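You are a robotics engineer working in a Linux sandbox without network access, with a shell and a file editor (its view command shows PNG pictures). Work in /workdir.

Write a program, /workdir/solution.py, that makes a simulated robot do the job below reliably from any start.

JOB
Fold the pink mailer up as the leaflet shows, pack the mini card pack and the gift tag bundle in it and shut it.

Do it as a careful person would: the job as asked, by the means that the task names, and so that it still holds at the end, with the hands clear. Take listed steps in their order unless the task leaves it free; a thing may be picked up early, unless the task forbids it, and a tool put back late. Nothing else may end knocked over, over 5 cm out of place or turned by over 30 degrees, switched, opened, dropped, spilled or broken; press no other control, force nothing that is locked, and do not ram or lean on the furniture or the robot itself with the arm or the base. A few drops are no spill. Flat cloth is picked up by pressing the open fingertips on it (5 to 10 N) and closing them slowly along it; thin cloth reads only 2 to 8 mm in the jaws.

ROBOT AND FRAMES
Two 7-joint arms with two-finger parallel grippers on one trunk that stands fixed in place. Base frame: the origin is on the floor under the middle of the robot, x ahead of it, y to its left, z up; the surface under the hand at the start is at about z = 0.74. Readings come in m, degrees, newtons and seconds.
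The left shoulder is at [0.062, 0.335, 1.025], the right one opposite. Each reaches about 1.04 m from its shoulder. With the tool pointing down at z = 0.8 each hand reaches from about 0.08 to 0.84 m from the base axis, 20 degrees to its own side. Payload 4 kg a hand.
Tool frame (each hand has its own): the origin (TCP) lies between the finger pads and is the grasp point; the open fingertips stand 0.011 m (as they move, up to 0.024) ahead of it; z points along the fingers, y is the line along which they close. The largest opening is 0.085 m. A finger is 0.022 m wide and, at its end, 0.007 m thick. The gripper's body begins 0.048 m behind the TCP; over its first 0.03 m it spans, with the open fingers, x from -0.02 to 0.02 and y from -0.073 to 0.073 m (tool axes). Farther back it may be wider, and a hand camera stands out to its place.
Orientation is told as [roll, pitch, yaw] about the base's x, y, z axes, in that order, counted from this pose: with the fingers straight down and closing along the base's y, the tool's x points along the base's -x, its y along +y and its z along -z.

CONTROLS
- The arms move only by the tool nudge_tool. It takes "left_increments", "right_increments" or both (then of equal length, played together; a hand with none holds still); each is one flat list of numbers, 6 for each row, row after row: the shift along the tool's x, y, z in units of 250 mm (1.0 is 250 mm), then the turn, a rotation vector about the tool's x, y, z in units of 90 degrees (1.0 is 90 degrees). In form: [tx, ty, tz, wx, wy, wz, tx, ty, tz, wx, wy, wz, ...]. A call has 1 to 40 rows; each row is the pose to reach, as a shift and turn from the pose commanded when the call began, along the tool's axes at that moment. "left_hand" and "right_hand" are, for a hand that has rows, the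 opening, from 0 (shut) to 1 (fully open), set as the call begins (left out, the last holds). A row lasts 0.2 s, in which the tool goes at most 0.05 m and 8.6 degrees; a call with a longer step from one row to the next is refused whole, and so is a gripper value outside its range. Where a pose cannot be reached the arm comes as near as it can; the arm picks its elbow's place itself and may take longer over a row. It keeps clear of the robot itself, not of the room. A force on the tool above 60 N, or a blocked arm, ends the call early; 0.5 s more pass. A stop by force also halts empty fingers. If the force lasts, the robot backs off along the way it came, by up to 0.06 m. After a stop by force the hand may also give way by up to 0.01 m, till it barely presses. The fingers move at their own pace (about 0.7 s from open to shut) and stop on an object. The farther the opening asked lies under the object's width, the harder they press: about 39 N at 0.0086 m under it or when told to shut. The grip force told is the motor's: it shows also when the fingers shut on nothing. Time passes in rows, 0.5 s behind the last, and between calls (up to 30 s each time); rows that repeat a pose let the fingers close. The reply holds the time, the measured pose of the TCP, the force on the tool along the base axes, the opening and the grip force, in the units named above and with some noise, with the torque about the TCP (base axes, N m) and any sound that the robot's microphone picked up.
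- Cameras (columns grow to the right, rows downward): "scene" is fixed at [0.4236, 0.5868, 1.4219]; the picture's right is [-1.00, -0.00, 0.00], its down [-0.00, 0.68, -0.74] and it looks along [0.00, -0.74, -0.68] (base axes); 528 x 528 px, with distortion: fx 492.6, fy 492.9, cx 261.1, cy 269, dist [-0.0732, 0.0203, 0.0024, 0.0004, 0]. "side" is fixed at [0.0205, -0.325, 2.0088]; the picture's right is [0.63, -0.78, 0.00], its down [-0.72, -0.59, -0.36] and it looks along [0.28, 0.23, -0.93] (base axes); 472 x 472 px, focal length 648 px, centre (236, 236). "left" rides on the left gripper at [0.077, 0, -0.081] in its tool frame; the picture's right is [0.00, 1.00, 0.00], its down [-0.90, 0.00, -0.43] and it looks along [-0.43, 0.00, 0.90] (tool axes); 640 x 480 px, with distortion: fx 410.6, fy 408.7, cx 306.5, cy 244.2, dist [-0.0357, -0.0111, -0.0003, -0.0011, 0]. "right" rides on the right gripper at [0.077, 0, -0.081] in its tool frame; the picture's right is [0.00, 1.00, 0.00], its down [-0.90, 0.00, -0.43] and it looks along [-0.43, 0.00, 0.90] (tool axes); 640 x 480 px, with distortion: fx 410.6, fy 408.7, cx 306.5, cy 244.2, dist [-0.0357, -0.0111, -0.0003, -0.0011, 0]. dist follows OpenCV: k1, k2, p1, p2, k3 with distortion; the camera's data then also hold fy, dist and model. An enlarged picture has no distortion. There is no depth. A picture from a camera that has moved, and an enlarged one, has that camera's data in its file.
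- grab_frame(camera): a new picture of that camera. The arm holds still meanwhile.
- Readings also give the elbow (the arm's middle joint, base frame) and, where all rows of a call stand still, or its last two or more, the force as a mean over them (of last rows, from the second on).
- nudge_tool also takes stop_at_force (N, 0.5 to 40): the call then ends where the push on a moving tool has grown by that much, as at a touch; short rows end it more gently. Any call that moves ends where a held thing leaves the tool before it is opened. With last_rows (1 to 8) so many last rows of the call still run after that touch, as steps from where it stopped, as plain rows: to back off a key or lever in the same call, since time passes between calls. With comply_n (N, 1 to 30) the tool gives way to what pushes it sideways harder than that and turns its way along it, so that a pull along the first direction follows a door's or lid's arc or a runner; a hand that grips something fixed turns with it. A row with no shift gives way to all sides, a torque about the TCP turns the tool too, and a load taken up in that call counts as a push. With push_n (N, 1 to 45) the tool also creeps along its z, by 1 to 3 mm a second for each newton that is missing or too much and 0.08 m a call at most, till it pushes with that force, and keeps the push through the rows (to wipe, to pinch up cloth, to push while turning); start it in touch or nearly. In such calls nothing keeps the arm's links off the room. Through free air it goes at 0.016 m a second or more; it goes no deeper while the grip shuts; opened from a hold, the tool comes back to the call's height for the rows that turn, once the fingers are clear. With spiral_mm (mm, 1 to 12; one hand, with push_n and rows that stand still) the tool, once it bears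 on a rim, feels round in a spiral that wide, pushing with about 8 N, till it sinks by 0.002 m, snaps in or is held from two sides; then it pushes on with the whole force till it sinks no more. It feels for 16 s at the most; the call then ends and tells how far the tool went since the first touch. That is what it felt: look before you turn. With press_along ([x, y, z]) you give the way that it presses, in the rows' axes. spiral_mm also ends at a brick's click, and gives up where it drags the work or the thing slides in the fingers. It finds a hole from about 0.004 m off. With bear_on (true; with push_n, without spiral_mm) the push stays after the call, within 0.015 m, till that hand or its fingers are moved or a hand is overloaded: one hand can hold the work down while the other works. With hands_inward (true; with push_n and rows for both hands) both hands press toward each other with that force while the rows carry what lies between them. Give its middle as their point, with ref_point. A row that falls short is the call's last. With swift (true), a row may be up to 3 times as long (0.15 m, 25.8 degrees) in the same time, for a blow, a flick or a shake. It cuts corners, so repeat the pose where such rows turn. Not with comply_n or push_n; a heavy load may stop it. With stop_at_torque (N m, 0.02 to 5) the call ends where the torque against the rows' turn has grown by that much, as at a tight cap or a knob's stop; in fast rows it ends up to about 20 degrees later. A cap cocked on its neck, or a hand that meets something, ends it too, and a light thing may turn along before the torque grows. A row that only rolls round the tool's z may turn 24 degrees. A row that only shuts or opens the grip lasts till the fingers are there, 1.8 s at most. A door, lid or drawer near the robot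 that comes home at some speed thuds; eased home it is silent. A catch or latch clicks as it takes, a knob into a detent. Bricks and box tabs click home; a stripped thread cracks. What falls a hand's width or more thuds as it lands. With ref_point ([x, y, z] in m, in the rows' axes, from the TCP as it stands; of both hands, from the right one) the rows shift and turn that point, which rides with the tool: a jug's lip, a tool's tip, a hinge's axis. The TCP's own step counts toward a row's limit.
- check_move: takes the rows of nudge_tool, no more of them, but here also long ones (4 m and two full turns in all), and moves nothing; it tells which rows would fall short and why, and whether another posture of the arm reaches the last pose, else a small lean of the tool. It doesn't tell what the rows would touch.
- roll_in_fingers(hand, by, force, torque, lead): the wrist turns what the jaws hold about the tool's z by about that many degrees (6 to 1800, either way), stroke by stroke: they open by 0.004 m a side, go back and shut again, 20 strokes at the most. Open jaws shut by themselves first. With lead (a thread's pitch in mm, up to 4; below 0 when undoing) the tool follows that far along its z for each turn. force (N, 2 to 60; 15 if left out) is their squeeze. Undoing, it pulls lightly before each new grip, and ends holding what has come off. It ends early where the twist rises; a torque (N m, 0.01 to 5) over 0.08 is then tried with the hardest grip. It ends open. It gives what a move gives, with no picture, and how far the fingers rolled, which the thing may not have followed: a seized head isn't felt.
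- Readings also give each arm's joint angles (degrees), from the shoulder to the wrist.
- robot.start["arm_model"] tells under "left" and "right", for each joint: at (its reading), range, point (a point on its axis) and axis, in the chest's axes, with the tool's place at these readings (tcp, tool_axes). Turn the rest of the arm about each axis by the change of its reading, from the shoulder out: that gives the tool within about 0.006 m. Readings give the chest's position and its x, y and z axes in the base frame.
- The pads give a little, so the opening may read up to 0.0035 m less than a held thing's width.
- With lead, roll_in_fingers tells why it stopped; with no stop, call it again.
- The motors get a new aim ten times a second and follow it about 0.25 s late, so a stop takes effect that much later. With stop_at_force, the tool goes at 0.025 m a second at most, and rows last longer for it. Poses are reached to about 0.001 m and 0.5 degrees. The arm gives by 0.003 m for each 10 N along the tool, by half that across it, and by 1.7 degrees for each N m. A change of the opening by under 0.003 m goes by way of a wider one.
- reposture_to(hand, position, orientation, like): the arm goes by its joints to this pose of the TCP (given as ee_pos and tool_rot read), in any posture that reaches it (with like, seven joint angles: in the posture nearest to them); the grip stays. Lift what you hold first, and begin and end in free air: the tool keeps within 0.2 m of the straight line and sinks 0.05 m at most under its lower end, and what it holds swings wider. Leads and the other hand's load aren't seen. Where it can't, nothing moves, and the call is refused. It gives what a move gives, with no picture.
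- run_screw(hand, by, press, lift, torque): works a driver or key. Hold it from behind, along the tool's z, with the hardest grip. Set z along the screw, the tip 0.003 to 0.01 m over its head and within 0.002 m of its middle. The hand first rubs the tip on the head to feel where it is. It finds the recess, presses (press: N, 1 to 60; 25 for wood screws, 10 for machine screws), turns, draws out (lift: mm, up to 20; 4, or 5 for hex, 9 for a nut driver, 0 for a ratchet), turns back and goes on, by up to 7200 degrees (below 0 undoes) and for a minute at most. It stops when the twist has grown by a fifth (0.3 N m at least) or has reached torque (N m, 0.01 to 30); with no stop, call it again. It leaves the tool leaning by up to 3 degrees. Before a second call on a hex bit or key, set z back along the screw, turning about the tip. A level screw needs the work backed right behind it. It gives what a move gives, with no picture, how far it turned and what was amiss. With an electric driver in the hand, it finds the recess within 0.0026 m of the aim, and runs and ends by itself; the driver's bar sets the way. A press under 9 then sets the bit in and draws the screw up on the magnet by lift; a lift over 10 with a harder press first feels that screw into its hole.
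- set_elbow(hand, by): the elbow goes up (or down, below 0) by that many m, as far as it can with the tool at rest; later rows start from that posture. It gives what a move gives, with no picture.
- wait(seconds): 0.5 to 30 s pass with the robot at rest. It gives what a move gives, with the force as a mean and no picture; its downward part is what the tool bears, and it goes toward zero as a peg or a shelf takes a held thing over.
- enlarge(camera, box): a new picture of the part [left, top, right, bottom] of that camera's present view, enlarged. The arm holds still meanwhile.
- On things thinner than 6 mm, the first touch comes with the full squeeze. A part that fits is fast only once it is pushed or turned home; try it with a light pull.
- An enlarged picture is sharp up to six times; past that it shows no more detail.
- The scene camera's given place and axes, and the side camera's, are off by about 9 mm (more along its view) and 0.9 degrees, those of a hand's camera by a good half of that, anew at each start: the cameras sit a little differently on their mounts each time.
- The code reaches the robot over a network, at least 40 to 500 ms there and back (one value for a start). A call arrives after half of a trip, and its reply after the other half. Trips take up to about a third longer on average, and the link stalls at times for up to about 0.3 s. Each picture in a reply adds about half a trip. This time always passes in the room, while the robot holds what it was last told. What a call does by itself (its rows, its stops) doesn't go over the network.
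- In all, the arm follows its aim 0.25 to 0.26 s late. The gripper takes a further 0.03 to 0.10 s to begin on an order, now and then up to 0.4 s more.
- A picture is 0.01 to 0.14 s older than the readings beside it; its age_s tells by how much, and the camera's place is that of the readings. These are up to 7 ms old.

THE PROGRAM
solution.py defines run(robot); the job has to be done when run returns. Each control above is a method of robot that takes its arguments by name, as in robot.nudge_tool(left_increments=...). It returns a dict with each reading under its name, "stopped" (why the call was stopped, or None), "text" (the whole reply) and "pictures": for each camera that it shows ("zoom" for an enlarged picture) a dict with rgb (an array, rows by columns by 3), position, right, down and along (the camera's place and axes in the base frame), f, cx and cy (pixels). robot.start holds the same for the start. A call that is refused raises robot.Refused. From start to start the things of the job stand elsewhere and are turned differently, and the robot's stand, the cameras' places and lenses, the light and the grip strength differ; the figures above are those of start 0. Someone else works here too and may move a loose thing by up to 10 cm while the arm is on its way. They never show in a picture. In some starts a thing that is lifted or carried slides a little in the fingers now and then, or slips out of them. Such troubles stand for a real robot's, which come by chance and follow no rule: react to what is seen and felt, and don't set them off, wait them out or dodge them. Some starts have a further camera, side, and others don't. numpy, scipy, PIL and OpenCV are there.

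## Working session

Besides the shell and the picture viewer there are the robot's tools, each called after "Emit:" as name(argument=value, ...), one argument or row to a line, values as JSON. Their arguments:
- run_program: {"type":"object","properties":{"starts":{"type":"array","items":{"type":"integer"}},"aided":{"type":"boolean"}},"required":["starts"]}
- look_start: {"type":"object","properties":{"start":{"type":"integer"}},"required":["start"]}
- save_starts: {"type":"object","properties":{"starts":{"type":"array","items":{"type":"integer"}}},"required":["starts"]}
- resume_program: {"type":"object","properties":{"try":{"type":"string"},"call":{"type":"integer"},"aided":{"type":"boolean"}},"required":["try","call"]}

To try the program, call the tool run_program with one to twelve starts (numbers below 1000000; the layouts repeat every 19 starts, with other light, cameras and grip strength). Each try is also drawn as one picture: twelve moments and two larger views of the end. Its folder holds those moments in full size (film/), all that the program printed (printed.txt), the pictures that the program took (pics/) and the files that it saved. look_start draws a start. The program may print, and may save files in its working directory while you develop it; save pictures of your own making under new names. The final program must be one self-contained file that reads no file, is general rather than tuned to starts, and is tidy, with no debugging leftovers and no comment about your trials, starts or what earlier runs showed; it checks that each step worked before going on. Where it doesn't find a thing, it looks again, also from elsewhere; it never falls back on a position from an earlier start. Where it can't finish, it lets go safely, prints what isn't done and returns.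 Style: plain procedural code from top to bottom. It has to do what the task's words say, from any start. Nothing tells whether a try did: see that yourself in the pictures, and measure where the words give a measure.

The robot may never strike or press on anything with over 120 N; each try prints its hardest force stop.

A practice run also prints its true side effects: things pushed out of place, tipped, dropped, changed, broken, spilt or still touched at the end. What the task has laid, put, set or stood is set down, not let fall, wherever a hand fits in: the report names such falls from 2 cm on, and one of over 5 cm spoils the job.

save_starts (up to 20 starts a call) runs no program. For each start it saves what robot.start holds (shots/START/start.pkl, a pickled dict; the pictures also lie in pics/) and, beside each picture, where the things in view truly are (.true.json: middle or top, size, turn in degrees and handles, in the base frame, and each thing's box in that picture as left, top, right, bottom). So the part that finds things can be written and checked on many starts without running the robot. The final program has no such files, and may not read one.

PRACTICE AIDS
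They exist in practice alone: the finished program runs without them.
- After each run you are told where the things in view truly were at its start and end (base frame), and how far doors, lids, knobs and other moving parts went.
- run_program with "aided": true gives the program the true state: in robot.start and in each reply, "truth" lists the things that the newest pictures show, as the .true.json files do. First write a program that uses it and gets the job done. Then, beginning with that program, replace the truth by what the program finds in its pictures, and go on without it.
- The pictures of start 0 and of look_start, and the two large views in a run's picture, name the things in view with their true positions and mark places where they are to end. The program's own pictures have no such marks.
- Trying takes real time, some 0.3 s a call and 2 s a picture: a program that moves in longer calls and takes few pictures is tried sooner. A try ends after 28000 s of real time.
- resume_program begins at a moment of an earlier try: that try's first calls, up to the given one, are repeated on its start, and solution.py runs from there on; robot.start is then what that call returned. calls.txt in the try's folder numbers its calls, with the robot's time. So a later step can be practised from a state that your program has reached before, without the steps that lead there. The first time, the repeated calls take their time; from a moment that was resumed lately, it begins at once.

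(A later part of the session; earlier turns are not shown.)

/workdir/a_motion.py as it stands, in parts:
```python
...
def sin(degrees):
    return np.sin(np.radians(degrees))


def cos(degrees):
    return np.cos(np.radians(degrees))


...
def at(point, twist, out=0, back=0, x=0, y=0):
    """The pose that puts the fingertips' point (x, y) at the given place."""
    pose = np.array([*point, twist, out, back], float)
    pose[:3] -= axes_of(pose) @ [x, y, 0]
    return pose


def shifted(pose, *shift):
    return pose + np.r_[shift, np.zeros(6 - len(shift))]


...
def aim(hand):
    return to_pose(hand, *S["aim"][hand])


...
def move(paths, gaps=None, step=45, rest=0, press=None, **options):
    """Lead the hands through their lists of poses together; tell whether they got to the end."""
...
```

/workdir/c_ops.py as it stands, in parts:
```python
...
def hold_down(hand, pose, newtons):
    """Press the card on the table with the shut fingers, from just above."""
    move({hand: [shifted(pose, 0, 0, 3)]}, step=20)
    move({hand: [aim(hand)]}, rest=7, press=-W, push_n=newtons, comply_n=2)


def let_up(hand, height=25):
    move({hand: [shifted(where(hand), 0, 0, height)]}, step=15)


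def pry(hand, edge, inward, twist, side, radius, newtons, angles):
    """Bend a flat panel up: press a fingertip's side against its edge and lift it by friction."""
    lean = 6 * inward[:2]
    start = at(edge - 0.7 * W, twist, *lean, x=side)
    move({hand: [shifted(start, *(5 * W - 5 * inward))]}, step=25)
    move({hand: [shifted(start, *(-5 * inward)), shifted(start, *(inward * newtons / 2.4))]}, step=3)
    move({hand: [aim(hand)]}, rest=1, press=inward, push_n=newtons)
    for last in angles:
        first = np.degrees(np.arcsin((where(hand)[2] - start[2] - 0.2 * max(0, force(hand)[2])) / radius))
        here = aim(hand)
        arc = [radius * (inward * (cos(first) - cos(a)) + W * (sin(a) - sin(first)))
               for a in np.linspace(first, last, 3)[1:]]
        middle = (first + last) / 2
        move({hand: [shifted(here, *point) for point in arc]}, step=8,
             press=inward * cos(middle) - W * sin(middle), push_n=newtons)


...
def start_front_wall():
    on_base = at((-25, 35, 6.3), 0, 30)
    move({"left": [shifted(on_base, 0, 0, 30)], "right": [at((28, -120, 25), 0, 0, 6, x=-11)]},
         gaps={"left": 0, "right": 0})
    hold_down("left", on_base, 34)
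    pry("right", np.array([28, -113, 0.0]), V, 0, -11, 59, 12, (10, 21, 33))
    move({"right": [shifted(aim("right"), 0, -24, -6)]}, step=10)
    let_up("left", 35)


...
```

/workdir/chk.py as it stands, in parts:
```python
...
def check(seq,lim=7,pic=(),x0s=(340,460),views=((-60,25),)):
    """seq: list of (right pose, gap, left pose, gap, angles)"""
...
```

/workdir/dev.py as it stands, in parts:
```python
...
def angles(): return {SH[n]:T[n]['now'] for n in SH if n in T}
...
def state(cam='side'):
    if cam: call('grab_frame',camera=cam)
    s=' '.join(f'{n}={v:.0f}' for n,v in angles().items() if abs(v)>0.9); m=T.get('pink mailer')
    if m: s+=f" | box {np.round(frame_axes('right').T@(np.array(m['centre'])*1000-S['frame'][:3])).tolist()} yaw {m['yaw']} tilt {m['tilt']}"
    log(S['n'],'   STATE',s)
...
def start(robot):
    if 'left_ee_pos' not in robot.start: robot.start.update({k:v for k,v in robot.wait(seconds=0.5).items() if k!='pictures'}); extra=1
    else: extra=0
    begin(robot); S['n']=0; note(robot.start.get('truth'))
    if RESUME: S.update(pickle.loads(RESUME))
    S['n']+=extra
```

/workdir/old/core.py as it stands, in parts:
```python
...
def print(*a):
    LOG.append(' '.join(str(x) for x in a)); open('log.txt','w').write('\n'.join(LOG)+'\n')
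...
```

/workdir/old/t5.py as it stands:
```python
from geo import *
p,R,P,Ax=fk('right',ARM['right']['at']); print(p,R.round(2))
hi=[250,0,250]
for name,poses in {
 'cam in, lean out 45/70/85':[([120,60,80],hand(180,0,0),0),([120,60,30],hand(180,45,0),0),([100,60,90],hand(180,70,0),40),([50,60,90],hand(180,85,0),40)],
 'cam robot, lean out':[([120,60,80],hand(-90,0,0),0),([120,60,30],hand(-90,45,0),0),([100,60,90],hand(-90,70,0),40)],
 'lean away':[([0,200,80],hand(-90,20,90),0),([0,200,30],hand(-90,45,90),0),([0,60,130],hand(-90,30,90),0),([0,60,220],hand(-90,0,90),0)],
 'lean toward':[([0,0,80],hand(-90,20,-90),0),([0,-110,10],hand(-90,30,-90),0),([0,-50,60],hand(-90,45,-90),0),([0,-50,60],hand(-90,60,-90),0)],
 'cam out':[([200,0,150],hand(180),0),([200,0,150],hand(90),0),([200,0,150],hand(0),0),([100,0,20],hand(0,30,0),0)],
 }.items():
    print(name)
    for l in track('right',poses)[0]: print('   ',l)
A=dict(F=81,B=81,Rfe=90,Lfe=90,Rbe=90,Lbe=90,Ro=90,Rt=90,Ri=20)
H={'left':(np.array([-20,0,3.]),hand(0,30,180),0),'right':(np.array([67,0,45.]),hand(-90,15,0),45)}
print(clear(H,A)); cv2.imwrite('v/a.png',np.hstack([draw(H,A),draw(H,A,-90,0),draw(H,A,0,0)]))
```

```bash
cd /workdir && cat geo.py chk.py t5.py
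```

```text
import numpy as np, cv2, pickle, functools
from scipy.spatial import cKDTree, ConvexHull
from scipy.spatial.transform import Rotation as Rot
U,V,W=np.eye(3)
def rot(axis,deg):
    a=np.array(axis,float); return Rot.from_rotvec(a/np.linalg.norm(a)*np.radians(deg)).as_matrix()
def tip_ahead(gap): return np.sqrt(57.5**2-(gap/2-5.7)**2)-33.2
def prism(poly,x0,x1,d=2.5):
    poly=np.array(poly,float); E=[]
    for a,b in zip(poly,np.roll(poly,-1,0)):
        n=int(np.linalg.norm(b-a)/d)+1; E+=[a+(b-a)*i/n for i in range(n)]
    E=np.array(E); xs=np.linspace(x0,x1,int((x1-x0)/d)+2)
    P=[np.c_[np.full(len(E),x),E] for x in xs]
    lo,hi=poly.min(0),poly.max(0); g=np.array([(y,h) for y in np.arange(lo[0],hi[0],d*1.5) for h in np.arange(lo[1],hi[1],d*1.5)])
    g=g[[cv2.pointPolygonTest(poly.astype('f4'),(float(a),float(b)),False)>0 for a,b in g]]
    if len(g): P+=[np.c_[np.full(len(g),x),g] for x in (x0,x1)]
    return np.vstack(P)
def link(a,b,r=6):
    c=np.array([(np.cos(t),np.sin(t)) for t in np.arange(0,6.28,0.785)])*r; p=np.vstack([c+a,c+b]); return p[ConvexHull(p).vertices]
def cyl(r,h0,h1,d=7):
    t=np.arange(0,6.283,d/r); return np.vstack([np.c_[r*np.cos(t),r*np.sin(t),np.full(len(t),h)] for h in np.linspace(h0,h1,int((h1-h0)/d)+2)])
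@functools.lru_cache(200)
def cloud(gap):
    """parts, in tool axes from the fingertip centre"""
    g=gap/2; t=tip_ahead(gap); out={}
    k=np.array([np.interp(gap,[0,42,85],[55,62,64]),np.interp(gap,[0,42,85],[66,78,92])+t])
    for s,n in((1,'+'),(-1,'-')):
        m=np.array([1,s,1])
        out['pad'+n]=np.vstack([prism([(g,0),(g+7,0),(g+7,38),(g,38)],-11,11,1.5),prism([(g+7,6.5),(g+13,6.5),(g+13,38),(g+7,38)],-8,8,2)])*m
        out['link'+n]=np.vstack([prism([(g,38),(g+14,38),(g+28,45),(g+20,53),(g,48)],-13.5,13.5),prism(link((g+7,45),(12.7,82+t)),-19.5,19.5,3),prism(link((g+25,50),k),-13.5,13.5,3)])*m
    out['palm']=prism([(-22,50+t),(22,50+t),(42,85+t),(37,100+t),(-37,100+t),(-42,85+t)],-16,16,4)
    out['body']=np.vstack([cyl(37.5,100+t,145+t),cyl(25,100+t,101+t),cyl(46,146+t,300+t,12)])
    out['block']=prism([(-18,84+t),(18,84+t),(18,126+t),(-18,126+t)],-55,-31,4)
    c=prism([(-21,-13),(21,-13),(21,13),(-21,13)],-13,13,4)@rot(V,25.5).T+[83,0,100+t]
    out['cam']=np.vstack([c,np.linspace([37,0,128+t],[72,0,110+t],10),prism([(-46,150+t),(46,150+t),(46,185+t),(-46,185+t)],40,75,8)])
    return {n:p*[1,1,-1] for n,p in out.items()}
def hand_pts(p,R,gap): return {n:q@R.T+p for n,q in cloud(round(float(gap))).items()}
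EAR=[(0,3),(46,3),(50,6),(50,41),(25,55.2),(0,57)]
WING=[(0,2.8),(10.8,4.6),(22.8,11.7),(35.6,24.6),(50,46.6),(50,80.6),(0,98.4)]
def rect(a,b,c,d): return [(a,c),(b,c),(b,d),(a,d)]
def panels(A):
    """name -> (origin, axes (columns: x, y, inner normal), polygon)"""
    a=lambda n:A.get(n,0); P={}
    P['base']=(np.array([0,0,1.4]),np.eye(3),rect(-88.3,88.3,-54,54))
    def child(name,par,o,out,poly):
        po,pR,_=P[par]; out=np.array([*out,0.]); ax=np.cross(out,W); t=np.radians(a(name))
        x=out*np.cos(t)+W*np.sin(t); n=W*np.cos(t)-out*np.sin(t); y=np.abs(ax)
        P[name]=(po+pR@np.array([*o,0.]),pR@np.array([x,y,n]).T,poly)
    child('F','base',(0,-54),(0,-1),rect(0,59,-85,85)); child('B','base',(0,54),(0,1),rect(0,59,-85,85))
    child('lid','B',(59,0),(1,0),rect(0,104.5,-77,77))
    child('tuck','lid',(104.5,0),(1,0),[(0,-72.5),(37,-72.5),(46.6,-66.2),(53,-56.4),(53,56.4),(46.6,66.2),(37,72.5),(0,72.5)])
    for s,S in((1,'R'),(-1,'L')):
        child(S+'fe','F',(0,85*s),(0,s),EAR); child(S+'be','B',(0,85*s),(0,s),EAR); child(S+'w','lid',(0,77*s),(0,s),WING)
        child(S+'o','base',(88.3*s,0),(s,0),rect(0,59.1,-55.3,55.3)); child(S+'t',S+'o',(59.1,0),(1,0),rect(0,6.6,-51.6,51.6))
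        child(S+'i',S+'t',(6.6,0),(1,0),[(0,-51.6),(57.3,-48.3),(57.3,48.3),(0,51.6)])
    return P
def pdist(Q,pan):
    o,R,poly=pan; q=(Q-o)@R; poly=np.array(poly,float); e=np.roll(poly,-1,0)-poly
    d=q[:,None,:2]-poly; t=np.clip((d*e).sum(-1)/(e*e).sum(-1),0,1); edge=np.linalg.norm(d-t[...,None]*e,axis=-1).min(1)
    cr=e[:,0]*d[...,1]-e[:,1]*d[...,0]; inside=(cr>=0).all(1)|(cr<=0).all(1)
    dz=np.abs(q[:,2])-1.4
    return np.where(inside,np.maximum(dz,-edge),np.hypot(edge,np.maximum(dz,0)))
def clear(H,A,lim=8,skip=()):
    """H: {'left':(p,R,gap)}; lists the near pairs"""
    P=panels(A); out=[]; C={h:hand_pts(*x) for h,x in H.items()}
    for h,parts in C.items():
        for n,Q in parts.items():
            if Q[:,2].min()<lim: out.append((Q[:,2].min(),h[0]+':'+n,'table'))
            for m,pan in P.items():
                if m in skip: continue
                near=Q[np.abs((Q-pan[0])@pan[1][:,2])<lim+2]
                if len(near):
                    d=pdist(near,pan).min()
                    if d<lim: out.append((d,h[0]+':'+n,m))
    if len(C)==2:
        a,b=C.values(); names=[n for n in b for _ in b[n]]; T=cKDTree(np.vstack(list(b.values()))); best=(1e9,)
        for n,Q in a.items():
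            d,i=T.query(Q,distance_upper_bound=60); j=d.argmin()
            if d[j]<min(best[0],60): best=(d[j],'hands '+n,names[i[j]])
        if best[0]<30: out.append(best)
    return ' '.join(f'{a}/{b}={d:.1f}' for d,a,b in sorted(out))
def draw(H,A,az=-60,el=25,S=1.1,size=(440,400),c=(0,10,90)):
    d=-np.array([np.cos(np.radians(el))*np.cos(np.radians(az)),np.cos(np.radians(el))*np.sin(np.radians(az)),np.sin(np.radians(el))]); r=np.array([-np.sin(np.radians(az)),np.cos(np.radians(az)),0]); dn=np.cross(d,r)
    pts=[];col=[]
    for m,(o,R,poly) in panels(A).items():
        q=prism(poly,0,0.01,0.55); q=q[q[:,0]==0]; Q=o+q[:,1:]@R[:,:2].T; poly=np.array(poly,'f4')
        e=np.array([abs(cv2.pointPolygonTest(poly,(float(a),float(b)),True))<0.8 for a,b in q[:,1:]])
        pts.append(Q); col.append(np.where(e[:,None],[60,20,90],np.array([190,150,240])*(0.65+0.35*abs(R[:,2]@[0.3,0.5,0.8]))))
    for h,x in H.items():
        for n,Q in hand_pts(*x).items():
            for k in((0,0),(1,0),(0,1),(1,1)): pts.append(Q+r*k[0]/S+dn*k[1]/S); col.append(np.tile((200,90,0) if h=='left' else (0,110,0) ,(len(Q),1))*(0.4 if 'pad' in n else 1))
    Q=np.vstack(pts)-c; col=np.vstack(col); o=np.argsort(-Q@d); x=(Q@r*S+size[0]/2).astype(int)[o]; y=(Q@dn*S+size[1]/2).astype(int)[o]; k=(x>=0)&(x<size[0])&(y>=0)&(y<size[1])
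    im=np.full((size[1],size[0],3),255,'u1'); im[y[k],x[k]]=col[o][k]; return im
S5=pickle.load(open('/workdir/shots/5/start.pkl','rb')); ARM=S5['arm_model']
def fk(h,q):
    m=ARM[h]; R=np.eye(3); t=np.zeros(3); P=[];Ax=[]
    for i in range(7):
        p=R@np.array(m['point'][i])+t; a=R@np.array(m['axis'][i]); a/=np.linalg.norm(a); P.append(p);Ax.append(a)
        r=Rot.from_rotvec(a*np.radians(q[i]-m['at'][i])).as_matrix(); R=r@R; t=r@(t-p)+p
    return (R@np.array(m['tcp'])+t+[0,0,1.025])*1000,R@np.array(m['tool_axes']).T,(np.array(P)+[0,0,1.025])*1000,np.array(Ax)
def ik(h,p,R,q,it=40):
    q=np.array(q,float); rg=np.array(ARM[h]['range'])
    for k in range(it):
        t,Rt,P,Ax=fk(h,q); e=np.r_[(p-t)/300,Rot.from_matrix(R@Rt.T).as_rotvec()]
        J=np.r_[np.cross(Ax,t-P).T/300,Ax.T]; Ji=np.linalg.solve(J.T@J+1e-4*np.eye(7),J.T)
        push=np.clip(25-(q-rg[:,0]),0,None)-np.clip(25-(rg[:,1]-q),0,None)
        dq=np.degrees(Ji@e)+(np.eye(7)-Ji@J)@push*0.15; q=np.clip(q+dq*min(1,15/np.abs(dq).max()),rg[:,0],rg[:,1])
        if np.abs(dq).max()<0.02: break
    t,Rt,P,_=fk(h,q); return q,np.linalg.norm(p-t),np.degrees(Rot.from_matrix(R@Rt.T).magnitude()),P
def track(h,poses,x0=450,y0=0,q=None):
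    """follows poses (tip,R,gap) in the box frame from the start posture"""
    B=rot(W,-90); q=np.array(ARM[h]['at']) if q is None else q; rg=np.array(ARM[h]['range']); out=[]
    for p,R,gap in poses:
        p1=B@(np.array(p,float)-R[:,2]*tip_ahead(gap))+[x0,y0,740]; R1=B@R; p0,R0,_,_=fk(h,q); w=Rot.from_matrix(R0.T@R1).as_rotvec(); n=int(max(np.linalg.norm(w)/0.2,np.linalg.norm(p1-p0)/60))+1
        for i in range(1,n+1): q,e,a,P=ik(h,p0+(p1-p0)*i/n,R0@Rot.from_rotvec(w*i/n).as_matrix(),q,12 if i<n else 40)
        m=np.minimum(q-rg[:,0],rg[:,1]-q); out.append(f"q{np.round(q).astype(int).tolist()} margin j{m.argmin()+1} {m.min():.0f} err {e:.0f}/{a:.0f} elbow {P[3].round().astype(int).tolist()} wrist {P[5].round().astype(int).tolist()}".replace(', ',' '))
    return out,q
def hand(cam,lean=0,toward=0):
    x=np.array([np.cos(np.radians(cam)),np.sin(np.radians(cam)),0]); z=-W; t=np.radians(toward)
    return rot([-np.sin(t),np.cos(t),0],lean)@np.array([x,np.cross(z,x),z]).T
from geo import *
import a_motion as M
from a_motion import at,shifted,sin,cos
def tool(h,pose):
    m=np.diag([M.SIDE[h],1,1.]); return m@np.array(pose[:3],float),m@M.axes_of(np.array(pose,float))@np.diag([1,M.SIDE[h],1.])
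def check(seq,lim=7,pic=(),x0s=(340,460),views=((-60,25),)):
    """seq: list of (right pose, gap, left pose, gap, angles)"""
    ims=[]; Hs=[]
    for r,rg,l,lg,A in seq:
        Hs.append({h:(*tool(h,p),g) for h,p,g in(('right',r,rg),('left',l,lg)) if p is not None})
    ikr={}
    for h,k in(('right',0),('left',2)):
        idx=[i for i,H in enumerate(Hs) if h in H]
        if not idx: continue
        tw=seq[idx[0]][k][3]; pre=[(*tool(h,[120,30,170,t,0,0]),0) for t in np.linspace(0,tw,4)]
        for x0 in x0s:
            o,_=track(h,pre+[Hs[i][h] for i in idx],x0)
            for i,l in zip(idx,o[4:]):
                w=l.split('margin ')[1].split()
                if int(w[1])<12 or w[3]!='0/0': ikr.setdefault(i,[]).append(f'{h[0]}@{x0}:{w[0]} {w[1]} {w[3]}')
    for i,(H,x) in enumerate(zip(Hs,seq)):
        print(i,clear(H,x[4],lim),'|',*ikr.get(i,[]))
        if i in pic: ims+=[draw(H,x[4],*v) for v in views]
    if ims:
        while len(ims)%4 and len(ims)>4: ims.append(ims[0]*0)
        cv2.imwrite('v/a.png',np.vstack([np.hstack(ims[i:i+4]) for i in range(0,len(ims),4)]))
from chk import *
def bk(u,r,th,*o): return at((u,54+r*cos(th)+1.4*sin(th),1.4+r*sin(th)-1.4*cos(th)),*o,x=-11)
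hl=at((30,177,6.3),0,30); hb=at((45,-20,6.3),0,30); hs=at((180,-10,6.3),0,30)
seq=[(at((127,177,0),270,-6,x=-11),0,hl,0,{}),
 (at((121,177,24),270,-6,x=-11),0,hl,0,dict(Rw=28)),
 (at((124,180,8.5),270,20,x=-11),0,hb,0,dict(Rw=14)),
 (at((118,176,40),270,45,x=-11),0,hb,0,dict(Rw=22,lid=5,B=9)),
 (at((100,168,65),262,62,5,x=-11),0,hb,0,dict(Rw=20,lid=5,B=24)),
 (bk(72,125,45,230,72,22),0,hb,0,dict(Rw=14,lid=4,B=43)),
 (bk(68,120,70,200,60,22),0,hb,0,dict(Rw=14,lid=4,B=68)),
 (bk(65,115,90,180,50,15),0,hb,0,dict(Rw=14,lid=4,B=88)),
 (bk(65,110,100,180,45,10),0,hb,0,dict(Rw=14,lid=4,B=98)),
 (bk(60,70,115,180,35,5),0,hs,0,dict(Rw=14,lid=0,B=115)),
 (bk(50,52,136,180,25,0),0,hs,0,dict(Rw=14,lid=0,B=136)),
]
check(seq,pic=(0,3,4,5,6,7,8,10))
```

```bash
cd /workdir && ./lg 1; ls runs/024_start5 runs/024_start5/film v | head -100
```

```text
02:25:22
runs/024_start5
  7 9s  L[-25.4 34.3 39.9][0 30 0] F[0.1 -0.6 0.6] R[28.6 -129.2 26.3][0 0 6] F[-0.2 0.2 -0.3] 
  8 10s  L[-25.7 34.2 11.3][0 30 0] F[-0.2 -0.8 -0.6] 
  9 13s  L[-25.7 34.7 3.4][0 32 0] F[0.9 -1.5 31.7] 
 10 14s  R[29.1 -127.2 5.4][0 0 6] F[0.4 -0.6 -0.9] 
 11 16s  R[28.9 -123.8 0.9][0 0 7] F[0.5 -9.0 5.5] 
 12 17s  R[28.9 -123.8 1.1][0 0 7] F[2.0 -11.0 5.6] 
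 13 18s  R[29.4 -122.7 9.1][0 0 7] F[-0.5 -11.5 -1.2] F=8
 14 19s  R[29.6 -119.5 21.2][0 0 7] F[0.0 -11.8 -0.9] F=20
 15 20s  R[29.7 -113.7 33.8][0 0 7] F[0.9 -13.3 3.4] F=33
 16 22s  R[28.9 -128.1 27.6][0 0 6] F[0.3 -0.1 -0.9] F=12
 17 23s  L[-21.3 30.1 34.6][0 31 0] F[0.7 -0.3 0.0] 
18    STATE F=12 | box [-2.0 -2.0 2.0] yaw -89.0 tilt 0
 19 32s  L[8.4 -95.6 35.7][0 15 0] F[0.6 -0.3 0.3] R[169.8 178.0 43.8][270 40 0] F[0.9 0.2 -1.2] 
 20 33s  L[8.4 -96.2 19.6][0 15 0] F[0.4 0.2 0.3] 
 21 34s  L[8.6 -95.8 3.7][0 15 0] F[-0.2 -1.2 5.5] F=7
22    STATE F=7 | box [-2.0 -2.0 8.0] yaw -89.0 tilt 7
 23 36s  R[124.0 178.8 13.4][270 45 0] F[0.6 0.7 -0.2] 
 24 38s  R[104.1 172.6 43.6][270 58 0] F[-0.2 -0.2 -0.8] F=15 B=1 Rw=3
 25 39s  R[74.3 164.2 65.8][258 70 8] F[1.2 2.0 -0.9] F=19 B=3 lid=1 Rw=6
 26 41s  L[45.4 -22.5 34.6][0 25 0] F[0.0 -1.0 0.2] F=14 B=2 Lfe=1 Lo=1 Rw=3
 27 42s  L[44.0 -20.2 12.2][0 25 -1] F[1.7 0.6 9.0] B=14 lid=7 Lo=4 Rw=13
 28 44s  L[44.2 -18.8 3.2][0 26 -1] F[1.9 -1.5 24.4] B=32 lid=8 Lo=1 Rw=14
29    STATE F=13 B=32 lid=8 Lfe=1 Rw=14 | box [-8.0 -3.0 1.0] yaw -85.0 tilt 0
 30 46s  R[71.5 140.1 87.8][228 72 24] F[1.5 2.6 -0.8] B=47 Rw=6
 31 48s  R[67.1 104.7 107.5][200 60 24] F[0.0 2.6 -0.3] B=68 Rw=4
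 32 50s  R[63.0 65.8 115.0][180 50 15] F[0.3 2.5 -0.2] B=88 lid=7 Rw=2
 33 51s  R[71.0 148.3 87.5][200 68 25] F[0.8 1.3 -0.3] B=48 lid=2
 34 53s  L[47.3 -22.6 27.6][0 25 0] F[0.4 0.5 -0.3] B=46
 35 55s  L[177.1 -9.0 31.5][0 20 0] F[-0.9 1.0 0.3] B=46
 36 56s  L[177.8 -10.9 9.7][0 20 0] F[0.3 0.7 0.4] 
 37 58s  L[177.8 -10.6 2.8][0 21 0] F[1.1 -2.8 26.0] 
38    STATE B=46 lid=2 Lfe=1 Rw=2 | box [-9.0 -8.0 2.0] yaw -87.0 tilt 0
 39 62s  R[51.1 26.1 39.5][180 25 0] F[0.0 0.7 2.5] B=134 lid=1
 40 72s  L[177.9 -10.4 2.8][0 21 0] F[1.2 -2.7 25.8] R[51.1 26.1 39.3][180 25 0] F[-0.3 2.1 2.3] 
 41 74s  R[64.9 99.4 104.6][180 50 18] F[0.1 -0.8 0.3] B=77
42    STATE B=77 Lfe=1 Rw=1 | box [-9.0 -8.0 2.0] yaw -87.0 tilt 0
43    frame [444.2 -4.7 740.0 -86.8] 8
 44 77s  L[169.7 0.2 31.0][-2 20 1] F[0.6 -1.1 -0.4] 
 45 84s  L[41.6 6.2 21.2][0 30 0] F[0.5 0.4 0.2] R[36.9 -136.9 22.2][0 0 -20] F[0.1 -0.4 -0.1] 
 46 85s  L[42.6 5.4 9.1][0 30 0] F[-0.1 -0.3 -0.1] 
 47 88s  L[43.1 5.7 3.3][0 31 0] F[2.2 -1.5 25.1] 
 48 89s  R[35.9 -120.3 4.0][0 0 -20] F[0.6 -0.4 -0.5] 
 49 92s  R[35.2 -27.5 35.8][0 0 -20] F[-1.9 -2.9 4.5] F=136 Lfe=-1 Rfe=-1
 50 102s  L[43.0 6.1 3.3][0 31 0] F[0.7 -0.7 25.0] R[35.2 -27.0 35.6][0 0 -20] F[0.1 -1.6 3.3] Lfe=-3 Rfe=-3
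 51 104s  R[36.4 -91.8 43.0][0 0 -20] F[0.2 0.3 0.6] F=80 Lfe=-1 Rfe=-1
52    STATE F=80 B=77 Lfe=-1 Rfe=-1 | box [-1.0 -0.0 1.0] yaw -87.0 tilt 0
runs/024_start5:
calls.txt
film
film.png
kept.pkl
log.txt
pics
printed.txt
solution.py
trace.pkl

runs/024_start5/film:
00_7s.png
01_13s.png
02_19s.png
03_38s.png
04_44s.png
05_50s.png
06_55s.png
07_62s.png
08_72s.png
09_92s.png
10_103s.png
11_105s.png

v:
a.png
b.png
```

View /workdir/start0/pics/000_scene.png

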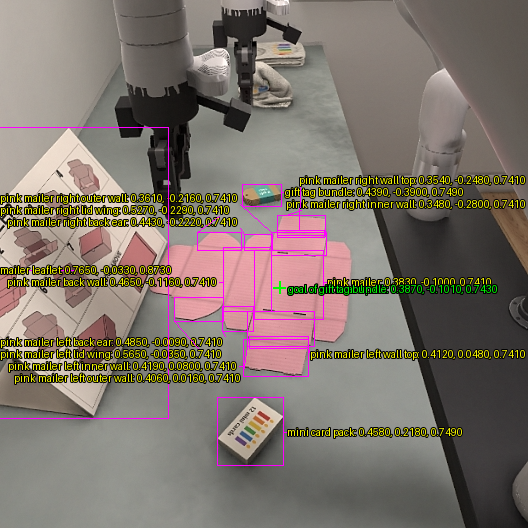

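View /workdir/runs/024_start5/film/11_105s.png

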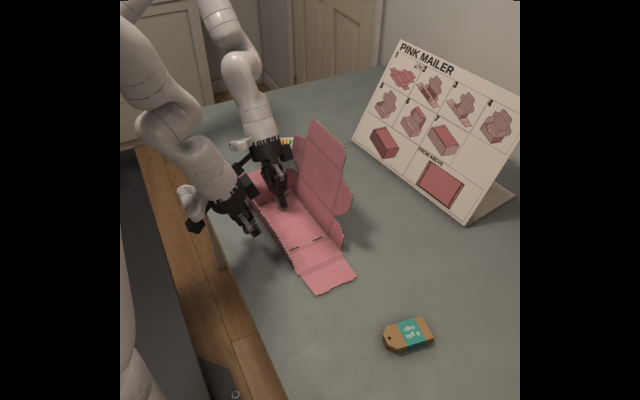

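```bash
cd /workdir && ls pics shots/5 shots/5/pics runs/*/pics | head -80; cat runs/024_start5/printed.txt | tail -20; python3 -c "
import json;d=json.load(open('shots/5/pics/000_scene.true.json'));print(type(d));
t=d['things'] if isinstance(d,dict) else d
for x in t: print(x)" | cut -c1-330
```

```text
pics:

runs/002_start4/pics:
000_left.json
000_left.png
000_right.json
000_right.png
000_scene.json
000_scene.png
000_side.json
000_side.png
003_left.json
003_left.png
004_zoom.json
004_zoom.png
005_zoom.json
005_zoom.png
006_zoom.json
006_zoom.png
007_zoom.json
007_zoom.png
008_zoom.json
008_zoom.png
011_left.json
011_left.png
012_zoom.json
012_zoom.png
013_zoom.json
013_zoom.png
014_zoom.json
014_zoom.png
015_zoom.json
015_zoom.png
016_zoom.json
016_zoom.png

runs/003_start4/pics:
000_left.json
000_left.png
000_right.json
000_right.png
000_scene.json
000_scene.png
000_side.json
000_side.png
003_left.json
003_left.png
004_zoom.json
004_zoom.png
005_zoom.json
005_zoom.png
006_zoom.json
006_zoom.png
007_zoom.json
007_zoom.png
011_zoom.json
011_zoom.png
014_zoom.json
014_zoom.png
018_zoom.json
018_zoom.png
021_zoom.json
021_zoom.png
025_zoom.json
025_zoom.png
033_zoom.json
033_zoom.png
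036_zoom.json
036_zoom.png
040_zoom.json
040_zoom.png
043_zoom.json
043_zoom.png

runs/004_start4/pics:
000_left.json
000_left.png
000_right.json
000_right.png
000_scene.json
<class 'dict'>
{'name': 'pink mailer', 'centre': [0.475, -0.041, 0.741], 'size': [0.176, 0.108, 0.003], 'yaw': -86.0, 'tilt': 0, 'foot_top_z': [0.74, 0.743], 'box': [198, 260, 303, 348]}
{'name': 'mini card pack', 'centre': [0.557, 0.264, 0.749], 'size': [0.086, 0.055, 0.018], 'yaw': -24.0, 'tilt': 0, 'foot_top_z': [0.74, 0.758], 'box': [201, 181, 243, 204]}
{'name': 'pink mailer inside', 'top': [0.479, -0.041, 0.743], 'size': [0.132, 0.081], 'yaw': -86.0}
{'name': 'gift tag bundle', 'centre': [0.515, -0.371, 0.749], 'size': [0.084, 0.048, 0.018], 'yaw': 172.0, 'tilt': 0, 'foot_top_z': [0.74, 0.758], 'box': [345, 416, 415, 468]}
{'name': 'pink mailer left inner wall', 'centre': [0.462, 0.141, 0.741], 'handles': [[0.46, 0.162, 0.741]], 'moves': 'turns', 'axis': [1.0, 0.08, 0.0], 'pivot': [0.464, 0.112, 0.741], 'now': 0.0, 'shut_open': [90.0, 0.0], 'box': [173, 225, 232, 259]}
{'name': 'pink mailer left wall top', 'centre': [0.464, 0.109, 0.741], 'moves': 'turns', 'axis': [1.0, 0.08, 0.0], 'pivot': [0.464, 0.105, 0.741], 'now': 0.0, 'shut_open': [90.0, 0.0], 'box': [184, 240, 234, 261]}
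{'name': 'pink mailer right front ear', 'centre': [0.402, -0.156, 0.741], 'handles': [[0.407, -0.174, 0.741]], 'moves': 'turns', 'axis': [-1.0, -0.08, 0.0], 'pivot': [0.398, -0.132, 0.741], 'now': -0.0, 'shut_open': [90.0, 0.0], 'box': [214, 346, 258, 379]}
{'name': 'pink mailer left outer wall', 'centre': [0.466, 0.076, 0.741], 'moves': 'turns', 'axis': [1.0, 0.08, 0.0], 'pivot': [0.469, 0.047, 0.741], 'now': -0.0, 'shut_open': [90.0, 0.0], 'box': [183, 242, 251, 280]}
{'name': 'pink mailer right wall top', 'centre': [0.487, -0.192, 0.741], 'moves': 'turns', 'axis': [-1.0, -0.08, 0.0], 'pivot': [0.486, -0.188, 0.741], 'now': 0.0, 'shut_open': [90.0, 0.0], 'box': [267, 345, 325, 375]}
{'name': 'pink mailer right outer wall', 'centre': [0.484, -0.159, 0.741], 'moves': 'turns', 'axis': [-1.0, -0.08, 0.0], 'pivot': [0.482, -0.129, 0.741], 'now': -0.0, 'shut_open': [90.0, 0.0], 'box': [247, 321, 325, 374]}
{'name': 'pink mailer right inner wall', 'centre': [0.489, -0.224, 0.741], 'handles': [[0.491, -0.245, 0.741]], 'moves': 'turns', 'axis': [-1.0, -0.08, 0.0], 'pivot': [0.487, -0.195, 0.741], 'now': 0.0, 'shut_open': [90.0, 0.0], 'box': [269, 349, 345, 402]}
{'name': 'pink mailer left front ear', 'centre': [0.385, 0.061, 0.741], 'handles': [[0.388, 0.079, 0.741]], 'moves': 'turns', 'axis': [1.0, 0.08, 0.0], 'pivot': [0.385, 0.037, 0.741], 'now': -0.0, 'shut_open': [90.0, 0.0], 'box': [165, 266, 197, 293]}
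{'name': 'pink mailer left back ear', 'centre': [0.549, 0.073, 0.741], 'handles': [[0.544, 0.091, 0.741]], 'moves': 'turns', 'axis': [1.0, 0.08, 0.0], 'pivot': [0.553, 0.05, 0.741], 'now': 0.0, 'shut_open': [90.0, 0.0], 'box': [242, 239, 278, 260]}
{'name': 'pink mailer front wall', 'centre': [0.392, -0.048, 0.741], 'moves': 'turns', 'axis': [-0.08, 1.0, 0.0], 'pivot': [0.421, -0.045, 0.741], 'now': 0.0, 'shut_open': [90.0, 0.0], 'box': [168, 282, 245, 361]}
{'name': 'pink mailer right back ear', 'centre': [0.565, -0.144, 0.741], 'handles': [[0.563, -0.162, 0.741]], 'moves': 'turns', 'axis': [-1.0, -0.08, 0.0], 'pivot': [0.566, -0.12, 0.741], 'now': 0.0, 'shut_open': [90.0, 0.0], 'box': [304, 307, 340, 338]}
{'name': 'pink mailer back wall', 'centre': [0.559, -0.035, 0.741], 'moves': 'turns', 'axis': [0.08, -1.0, 0.0], 'pivot': [0.529, -0.037, 0.741], 'now': -0.0, 'shut_open': [90.0, 0.0], 'box': [252, 250, 331, 320]}
```

```bash
cd /workdir && cat > t6.py <<'EOF'
from chk import *
def ear(end,th,r=32,w=19,out=45,back=0):
    reach=1.4+11*abs(cos(th))+7*abs(sin(th))
    return np.array([85+r*cos(th)+reach*sin(th), end*(57-r*sin(th)+reach*cos(th)), w,0,out,back])
A=dict(F=82,B=80)
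hl=at((42,6,6.3),0,30)
seq=[]
for th,bk,o in ((0,-24,45),(30,-18,45),(60,-8,45),(90,0,45),(125,0,45),(165,0,45)):
    seq.append((ear(-1,th,out=o,back=bk),0,hl,0,dict(A,Rfe=th)))
for th,bk,o in ((0,24,52),(30,18,50),(60,8,48),(90,0,45),(125,-5,45),(150,-8,45)):
    seq.append((ear(1,th,out=o,back=bk),0,hl,0,dict(A,Rfe=85,Rbe=th)))
seq.append((ear(1,150,w=8,back=-8),0,ear(-1,165),0,dict(A,Rfe=85,Rbe=150,Lfe=165)))
check(seq,lim=6,pic=(0,3,5,6,8,9,11,12),x0s=(440,))
EOF
python3 t6.py
```

```text
0 l:pad+/base=0.0 r:pad-/Rfe=0.4 r:pad+/Rfe=0.8 l:pad+/table=2.8 l:pad-/base=3.5 | r@440:j4 0 73/9
1 l:pad+/base=0.0 r:pad+/Rfe=2.4 l:pad+/table=2.8 l:pad-/base=3.5 r:pad-/Rfe=4.8 | r@440:j4 0 3/0
2 l:pad+/base=0.0 r:pad+/Rfe=2.5 l:pad+/table=2.8 l:pad-/base=3.5 |
3 l:pad+/base=0.0 r:pad+/Rfe=2.1 l:pad+/table=2.8 l:pad-/base=3.5 |
4 l:pad+/base=0.0 r:pad+/Rfe=1.6 l:pad+/table=2.8 l:pad-/base=3.5 r:pad-/Rfe=5.3 |
5 l:pad+/base=0.0 r:pad+/Rfe=0.6 r:pad-/Rfe=1.2 l:pad+/table=2.8 r:link+/Rfe=3.3 l:pad-/base=3.5 r:link+/F=4.5 r:link-/Rfe=5.0 r:link-/F=5.2 |
6 r:pad-/Rbe=-0.2 l:pad+/base=0.0 r:pad+/Rbe=0.1 l:pad+/table=2.8 l:pad-/base=3.5 |
7 l:pad+/base=0.0 r:pad+/Rbe=2.0 l:pad+/table=2.8 l:pad-/base=3.5 r:pad-/Rbe=4.3 |
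8 l:pad+/base=0.0 r:pad+/Rbe=2.4 l:pad+/table=2.8 l:pad-/base=3.5 |
9 l:pad+/base=0.0 r:pad+/Rbe=2.1 l:pad+/table=2.8 l:pad-/base=3.5 |
10 l:pad+/base=0.0 r:pad+/Rbe=2.6 l:pad+/table=2.8 l:pad-/base=3.5 r:pad-/Rbe=6.0 |
11 l:pad+/base=0.0 r:pad+/Rbe=2.5 l:pad+/table=2.8 l:pad-/base=3.5 r:pad-/Rbe=3.9 r:block/Rw=5.4 |
12 r:pad-/base=-1.1 l:pad-/Lfe=0.6 r:pad+/Rbe=0.9 l:pad+/Lfe=1.2 r:pad-/table=1.7 r:pad-/Rbe=2.3 l:link-/Lfe=3.3 r:pad+/base=3.8 l:link-/F=4.5 l:link+/Lfe=5.0 r:block/Rw=5.2 l:link+/F=5.2 |
```

View /workdir/v/a.png

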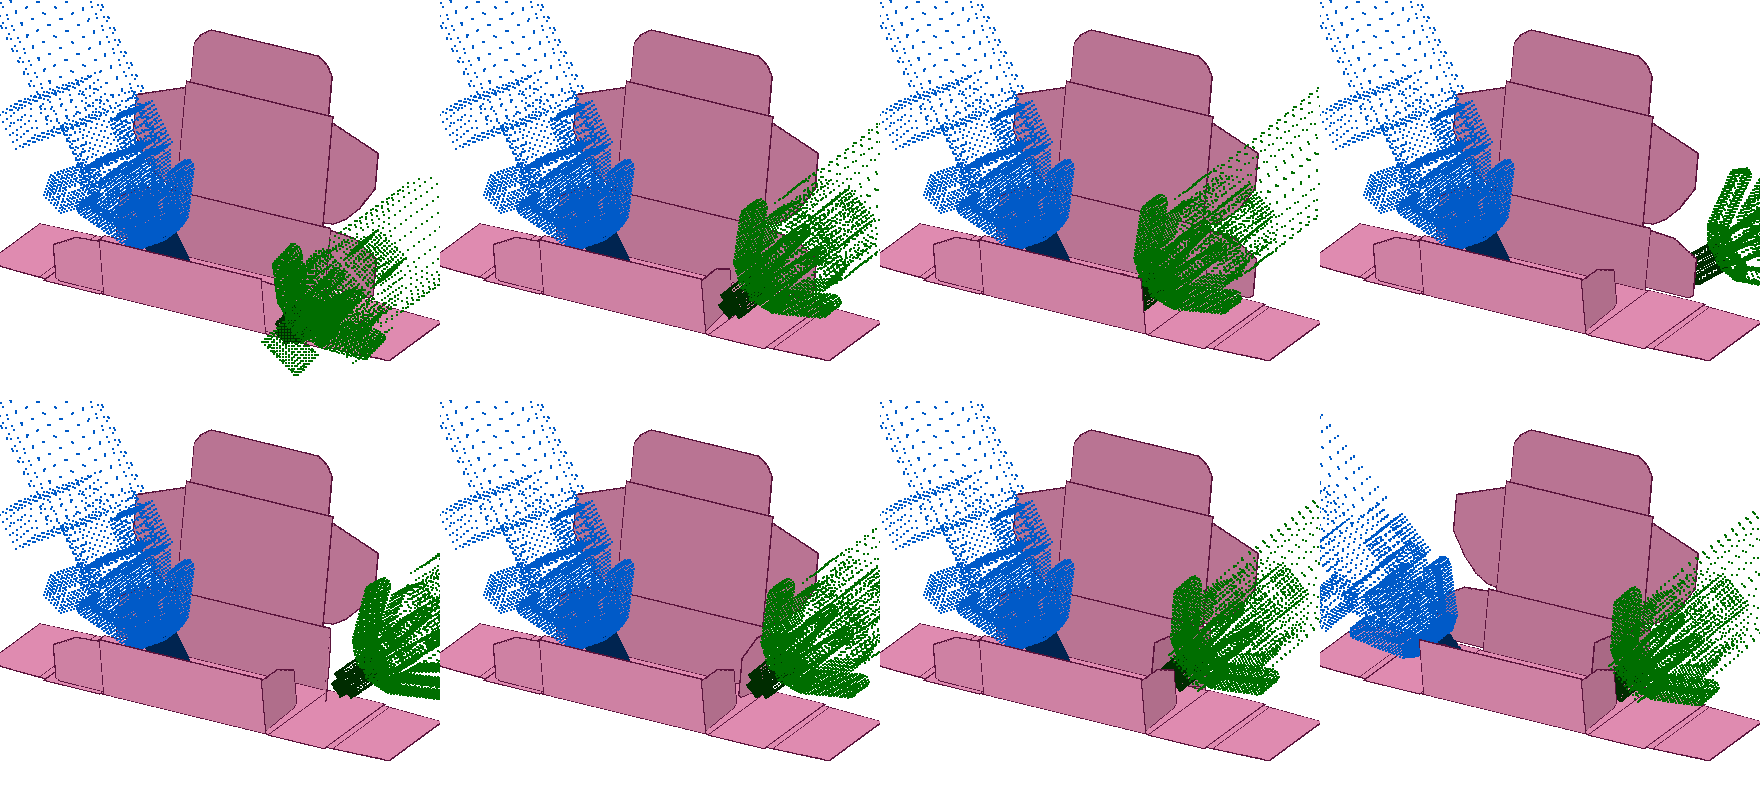

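```bash
cd /workdir && python3 - <<'EOF'
s=open('c_ops.py').read()
s=s.replace('''def pry(hand, edge, inward, twist, side, radius, newtons, angles):''','''def pry(hand, edge, inward, twist, touch, radius, newtons, angles):''')
s=s.replace("start = at(edge - 0.7 * W, twist, *lean, x=side)","start = at(edge - 0.7 * W, twist, *lean, *touch)")
s=s.replace("V, 0, -11, 59, 12,","V, 0, (-11, 0), 59, 12,")
s+='''

def on_ear(end, angle, out, back, height=19):
    """Fingertips on the outer face of the front (end -1) or back (end 1) ear, with the ear at this angle."""
    reach = 1.4 + 11 * abs(cos(angle)) + 5 * abs(sin(angle))
    return np.array([85 + 32 * cos(angle) + reach * sin(angle), end * (57 - 32 * sin(angle) + reach * cos(angle)),
                     height, 0, out, back])


def fold_ears(hand, last):
    front = [on_ear(-1, *row) for row in ((-20, 5, -20), (30, 15, -15), (60, 28, -6), (90, 35, 0), (125, 35, 3), (160, 35, 5))]
    back = [on_ear(1, *row) for row in ((-20, 52, 24), (30, 50, 18), (60, 48, 8), (90, 45, 0), (120, 45, -5), (last, 45, -8))]
    move({hand: [shifted(front[0], 0, -10, 50), front[0]]})
    move({hand: front[1:]}, step=20); state()
    move({hand: [front[4], front[3], shifted(front[3], 35, 10), shifted(back[2], 55), shifted(back[0], 50), back[0]]}, step=35)
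    move({hand: back[1:]}, step=20); state()


def raise_side(hand):
    move({hand: [at((222, 0, 30), 0, -6, y=7)]})
    pry(hand, np.array([211.3, 0, 0.0]), -U, 0, (0, 7), 123, 4, (10, 21, 33))
    move({hand: [shifted(aim(hand), 22, 0, -6), at((235, 0, 30), 0, 20, y=7), at((222, 0, 16), 0, 35, y=7)]}, step=20)


def roll_side(hand):
    under = lambda angle, out, gap: at((88.3 + 100 * cos(angle) + 3 * sin(angle), 0, 1.4 + 100 * sin(angle)), 0, out, y=gap / 2 + 7)
    move({hand: [at((203, 0, 17), 0, 35, y=7), under(25, 35, 0), under(45, 35, 0), under(60, 30, 0)]}, step=25)
    move({hand: [under(62, 28, 44)]}, gaps={hand: 44})
    inner = lambda u, w, out: at((u, 0, w), 0, out, y=22)
    for p in [under(75, 22, 44), under(90, 18, 44), inner(80, 96, 18), inner(64, 88, 18), inner(54, 75, 18), inner(50, 62, 18), inner(48, 45, 15), inner(50, 32, 10),
                 inner(56, 24, 3), inner(63, 22, 0)]: move({hand: [p]}, step=15)
    state()
    move({hand: [np.array([85, 0, 22, 0, 0, 0])]}, gaps={hand: 20}, rest=2)
    move({hand: [np.array([85, 0, 22, 0, 0, 0])]}, gaps={hand: 0}, rest=3); state()
'''
open('c_ops.py','w').write(s)
EOF
cat > e.py <<'EOF'
def run(robot):
    start(robot)
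    move({'right':[at((80,-110,70),0,5,-20)]})
    fold_ears('right',148)
    hold_down('right',on_ear(1,148,45,-8,8),25)
    let_up('left',70)
    fold_ears('left',165)
    move({'left':[on_ear(1,120,45,-5),on_ear(1,90,45,0),shifted(on_ear(1,90,45,0),45,-10,5)]},step=25); state()
    raise_side('left'); state()
    if angles()['Lo']<6: return
    roll_side('left')
EOF
./mk 24 52
```

```text
/workdir/runs/024_start5
```

Emit:
resume_program(
  try="024_start5",
  call=52,
  aided=true,
)

```text
start 5: the program ran to its end; ended at 148 s after 27 calls; force stops 0; side effects: card mailer is still touched; card mailer right back ear is still touched; picture: runs/025_start5/film.png
truly, at the start (base frame, m): pink mailer middle [0.475, -0.041, 0.741], turned -86.0 degrees; mini card pack middle [0.557, 0.264, 0.749], turned -24.0 degrees; pink mailer inside top [0.479, -0.041, 0.743], turned -86.0 degrees; gift tag bundle middle [0.515, -0.371, 0.749], turned 172.0 degrees; pink mailer left inner wall middle [0.462, 0.141, 0.741], turned to 0.0 degrees (shut 90.0, open 0.0); pink mailer left wall top middle [0.464, 0.109, 0.741], turned to 0.0 degrees (shut 90.0, open 0.0); pink mailer right front ear middle [0.402, -0.156, 0.741], turned to -0.0 degrees (shut 90.0, open 0.0); pink mailer left outer wall middle [0.466, 0.076, 0.741], turned to -0.0 degrees (shut 90.0, open 0.0); pink mailer right wall top middle [0.487, -0.192, 0.741], turned to 0.0 degrees (shut 90.0, open 0.0); pink mailer right outer wall middle [0.484, -0.159, 0.741], turned to -0.0 degrees (shut 90.0, open 0.0); pink mailer right inner wall middle [0.489, -0.224, 0.741], turned to 0.0 degrees (shut 90.0, open 0.0); pink mailer left front ear middle [0.385, 0.061, 0.741],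 turned to -0.0 degrees (shut 90.0, open 0.0); pink mailer left back ear middle [0.549, 0.073, 0.741], turned to 0.0 degrees (shut 90.0, open 0.0); pink mailer front wall middle [0.392, -0.048, 0.741], turned to 0.0 degrees (shut 90.0, open 0.0); pink mailer right back ear middle [0.565, -0.144, 0.741], turned to 0.0 degrees (shut 90.0, open 0.0); pink mailer back wall middle [0.559, -0.035, 0.741], turned to -0.0 degrees (shut 90.0, open 0.0)
truly, at the end (base frame, m): pink mailer middle [0.444, -0.003, 0.741], turned -87.0 degrees; mini card pack middle [0.555, 0.215, 0.749], turned -24.0 degrees; pink mailer inside top [0.448, -0.003, 0.743], turned -87.0 degrees; gift tag bundle middle [0.515, -0.371, 0.749], turned 172.0 degrees; pink mailer right back ear middle [0.499, -0.066, 0.773], turned to 143.7 degrees (shut 90.0, open 0.0); pink mailer right outer wall middle [0.45, -0.121, 0.742], turned to 0.2 degrees (shut 90.0, open 0.0); pink mailer left inner wall middle [0.435, 0.18, 0.742], turned to -0.8 degrees (shut 90.0, open 0.0); pink mailer right front ear middle [0.409, -0.095, 0.775], turned to 78.3 degrees (shut 90.0, open 0.0); pink mailer right wall top middle [0.451, -0.154, 0.742], turned to -0.2 degrees (shut 90.0, open 0.0); pink mailer back wall middle [0.509, 0.0, 0.769], turned to 67.4 degrees (shut 90.0, open 0.0); pink mailer left wall top middle [0.437, 0.148, 0.742], turned to -0.8 degrees (shut 90.0, open 0.0); pink mailer right inner wall middle [0.453, -0.186, 0.742], turned to 0.2 degrees (shut 90.0, open 0.0); pink mailer right lid wing middle [0.545, -0.097, 0.845], turned to 1.3 degrees (shut 90.0, open 0.0); pink mailer front wall middle [0.382, -0.006, 0.77], turned to 73.7 degrees (shut 90.0, open 0.0); pink mailer left outer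 wall middle [0.439, 0.115, 0.742], turned to 0.8 degrees (shut 90.0, open 0.0); pink mailer lid middle [0.54, 0.001, 0.845], turned to 0.5 degrees (shut 90.0, open 0.0)
truly, parts that move: pink mailer left inner wall turns from 90 (shut) to 0 (open) degrees: 0 at the start, -0.8 to 8.7 on the way, -0.8 at the end; pink mailer left wall top turns from 90 (shut) to 0 (open) degrees: 0 at the start, -0.8 to 9.5 on the way, -0.8 at the end; pink mailer right front ear turns from 90 (shut) to 0 (open) degrees: -0 at the start, -3.4 to 151.5 on the way, 78.3 at the end; pink mailer left outer wall turns from 90 (shut) to 0 (open) degrees: -0 at the start, -0.1 to 12.1 on the way, 0.8 at the end; pink mailer right wall top turns from 90 (shut) to 0 (open) degrees: 0 at the start, -0.2 to 0 on the way, -0.2 at the end; pink mailer right outer wall turns from 90 (shut) to 0 (open) degrees: -0 at the start, -0 to 0.2 on the way, 0.2 at the end; pink mailer right inner wall turns from 90 (shut) to 0 (open) degrees: 0 at the start, 0 to 0.3 on the way, 0.2 at the end; pink mailer left front ear turns from 90 (shut) to 0 (open) degrees: -0 at the start, -3.4 to 155.7 on the way, 80.2 at the end
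```

```bash
cd /workdir && ./lg
```

```text
02:35:43
runs/025_start5
 53 104s  R[81.1 -110.3 70.9][0 5 -20] F[0.1 0.5 0.7] F=81 B=76 Lfe=-1 Rfe=-1
 54 106s  R[109.4 -81.8 19.9][0 5 -20] F[0.7 -0.3 -0.2] 
 55 108s  R[60.0 -33.4 20.6][0 35 5] F[1.0 0.0 0.5] F=76 Rfe=152
56    STATE F=76 B=76 Lfe=-1 Rfe=151 | box [-1.0 -1.0 1.0] yaw -87.0 tilt 0
 57 111s  R[109.9 80.8 20.6][0 52 24] F[0.1 0.2 0.2] F=75 Rw=1
 58 114s  R[65.6 28.9 19.4][0 45 -8] F[0.3 -0.7 1.3] B=71 Rfe=78 Rbe=138
59    STATE F=75 B=71 Lfe=-1 Rfe=78 Rbe=138 Rw=1 | box [-1.0 -1.0 1.0] yaw -87.0 tilt 0
 60 116s  R[65.5 28.9 11.5][0 45 -8] F[-0.4 -0.1 0.9] Rbe=142
 61 118s  R[65.2 28.5 6.7][0 46 -8] F[0.5 -0.8 24.3] Rbe=144
 62 120s  L[46.0 3.0 72.5][0 30 0] F[-0.6 -0.0 0.7] 
 63 123s  L[110.7 -80.7 20.9][0 5 -20] F[-0.6 0.5 0.9] 
 64 126s  L[60.4 -33.0 20.1][0 35 5] F[1.5 -0.0 -0.2] B=70 Lfe=156
65    STATE F=74 B=70 Lfe=156 Rfe=78 Rbe=144 Rw=1 | box [-2.0 -0.0 1.0] yaw -87.0 tilt 0
 66 129s  L[114.9 82.0 21.2][0 51 23] F[1.5 0.1 6.1] 
 67 132s  L[58.1 36.7 19.9][0 45 -8] F[-0.6 -1.4 0.8] B=69 Lfe=80 Lbe=156
68    STATE B=67 Lfe=80 Lbe=157 Rfe=78 Rbe=144 Rw=1 | box [-2.0 -0.0 1.0] yaw -87.0 tilt 0
 69 134s  L[136.1 16.9 24.7][0 45 0] F[-0.4 -0.3 0.6] B=67 Lbe=83
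70    STATE B=67 Lfe=80 Lbe=83 Rfe=78 Rbe=144 Rw=1 | box [-2.0 -0.0 1.0] yaw -87.0 tilt 0
 71 137s  L[229.1 0.6 31.6][0 -6 0] F[0.1 -0.1 0.3] F=74
 72 138s  L[223.8 -1.4 5.1][0 -6 0] F[-0.4 0.1 0.2] 
 73 140s  L[218.7 -0.7 0.1][0 -6 0] F[3.5 -1.1 2.6] 
 74 141s  L[218.6 -0.6 0.1][0 -6 0] F[3.5 -2.0 2.3] 
 75 142s  L[216.2 -0.7 21.6][0 -6 0] F[3.2 -0.1 0.2] Lo=6 Lt=5 Li=4
 76 144s  L[209.0 -0.8 43.8][0 -6 0] F[3.0 0.2 0.1] Lo=12 Lt=10 Li=9
 77 145s  L[194.2 -0.6 66.5][0 -6 0] F[0.3 0.1 0.4] Lo=1 Lt=-1 Li=-1
 78 148s  L[227.5 0.9 12.7][-1 35 0] F[-0.8 -0.1 -0.9] 
79    STATE F=74 B=67 Rfe=78 Rbe=144 Rw=1 | box [-2.0 -0.0 1.0] yaw -87.0 tilt 0
```

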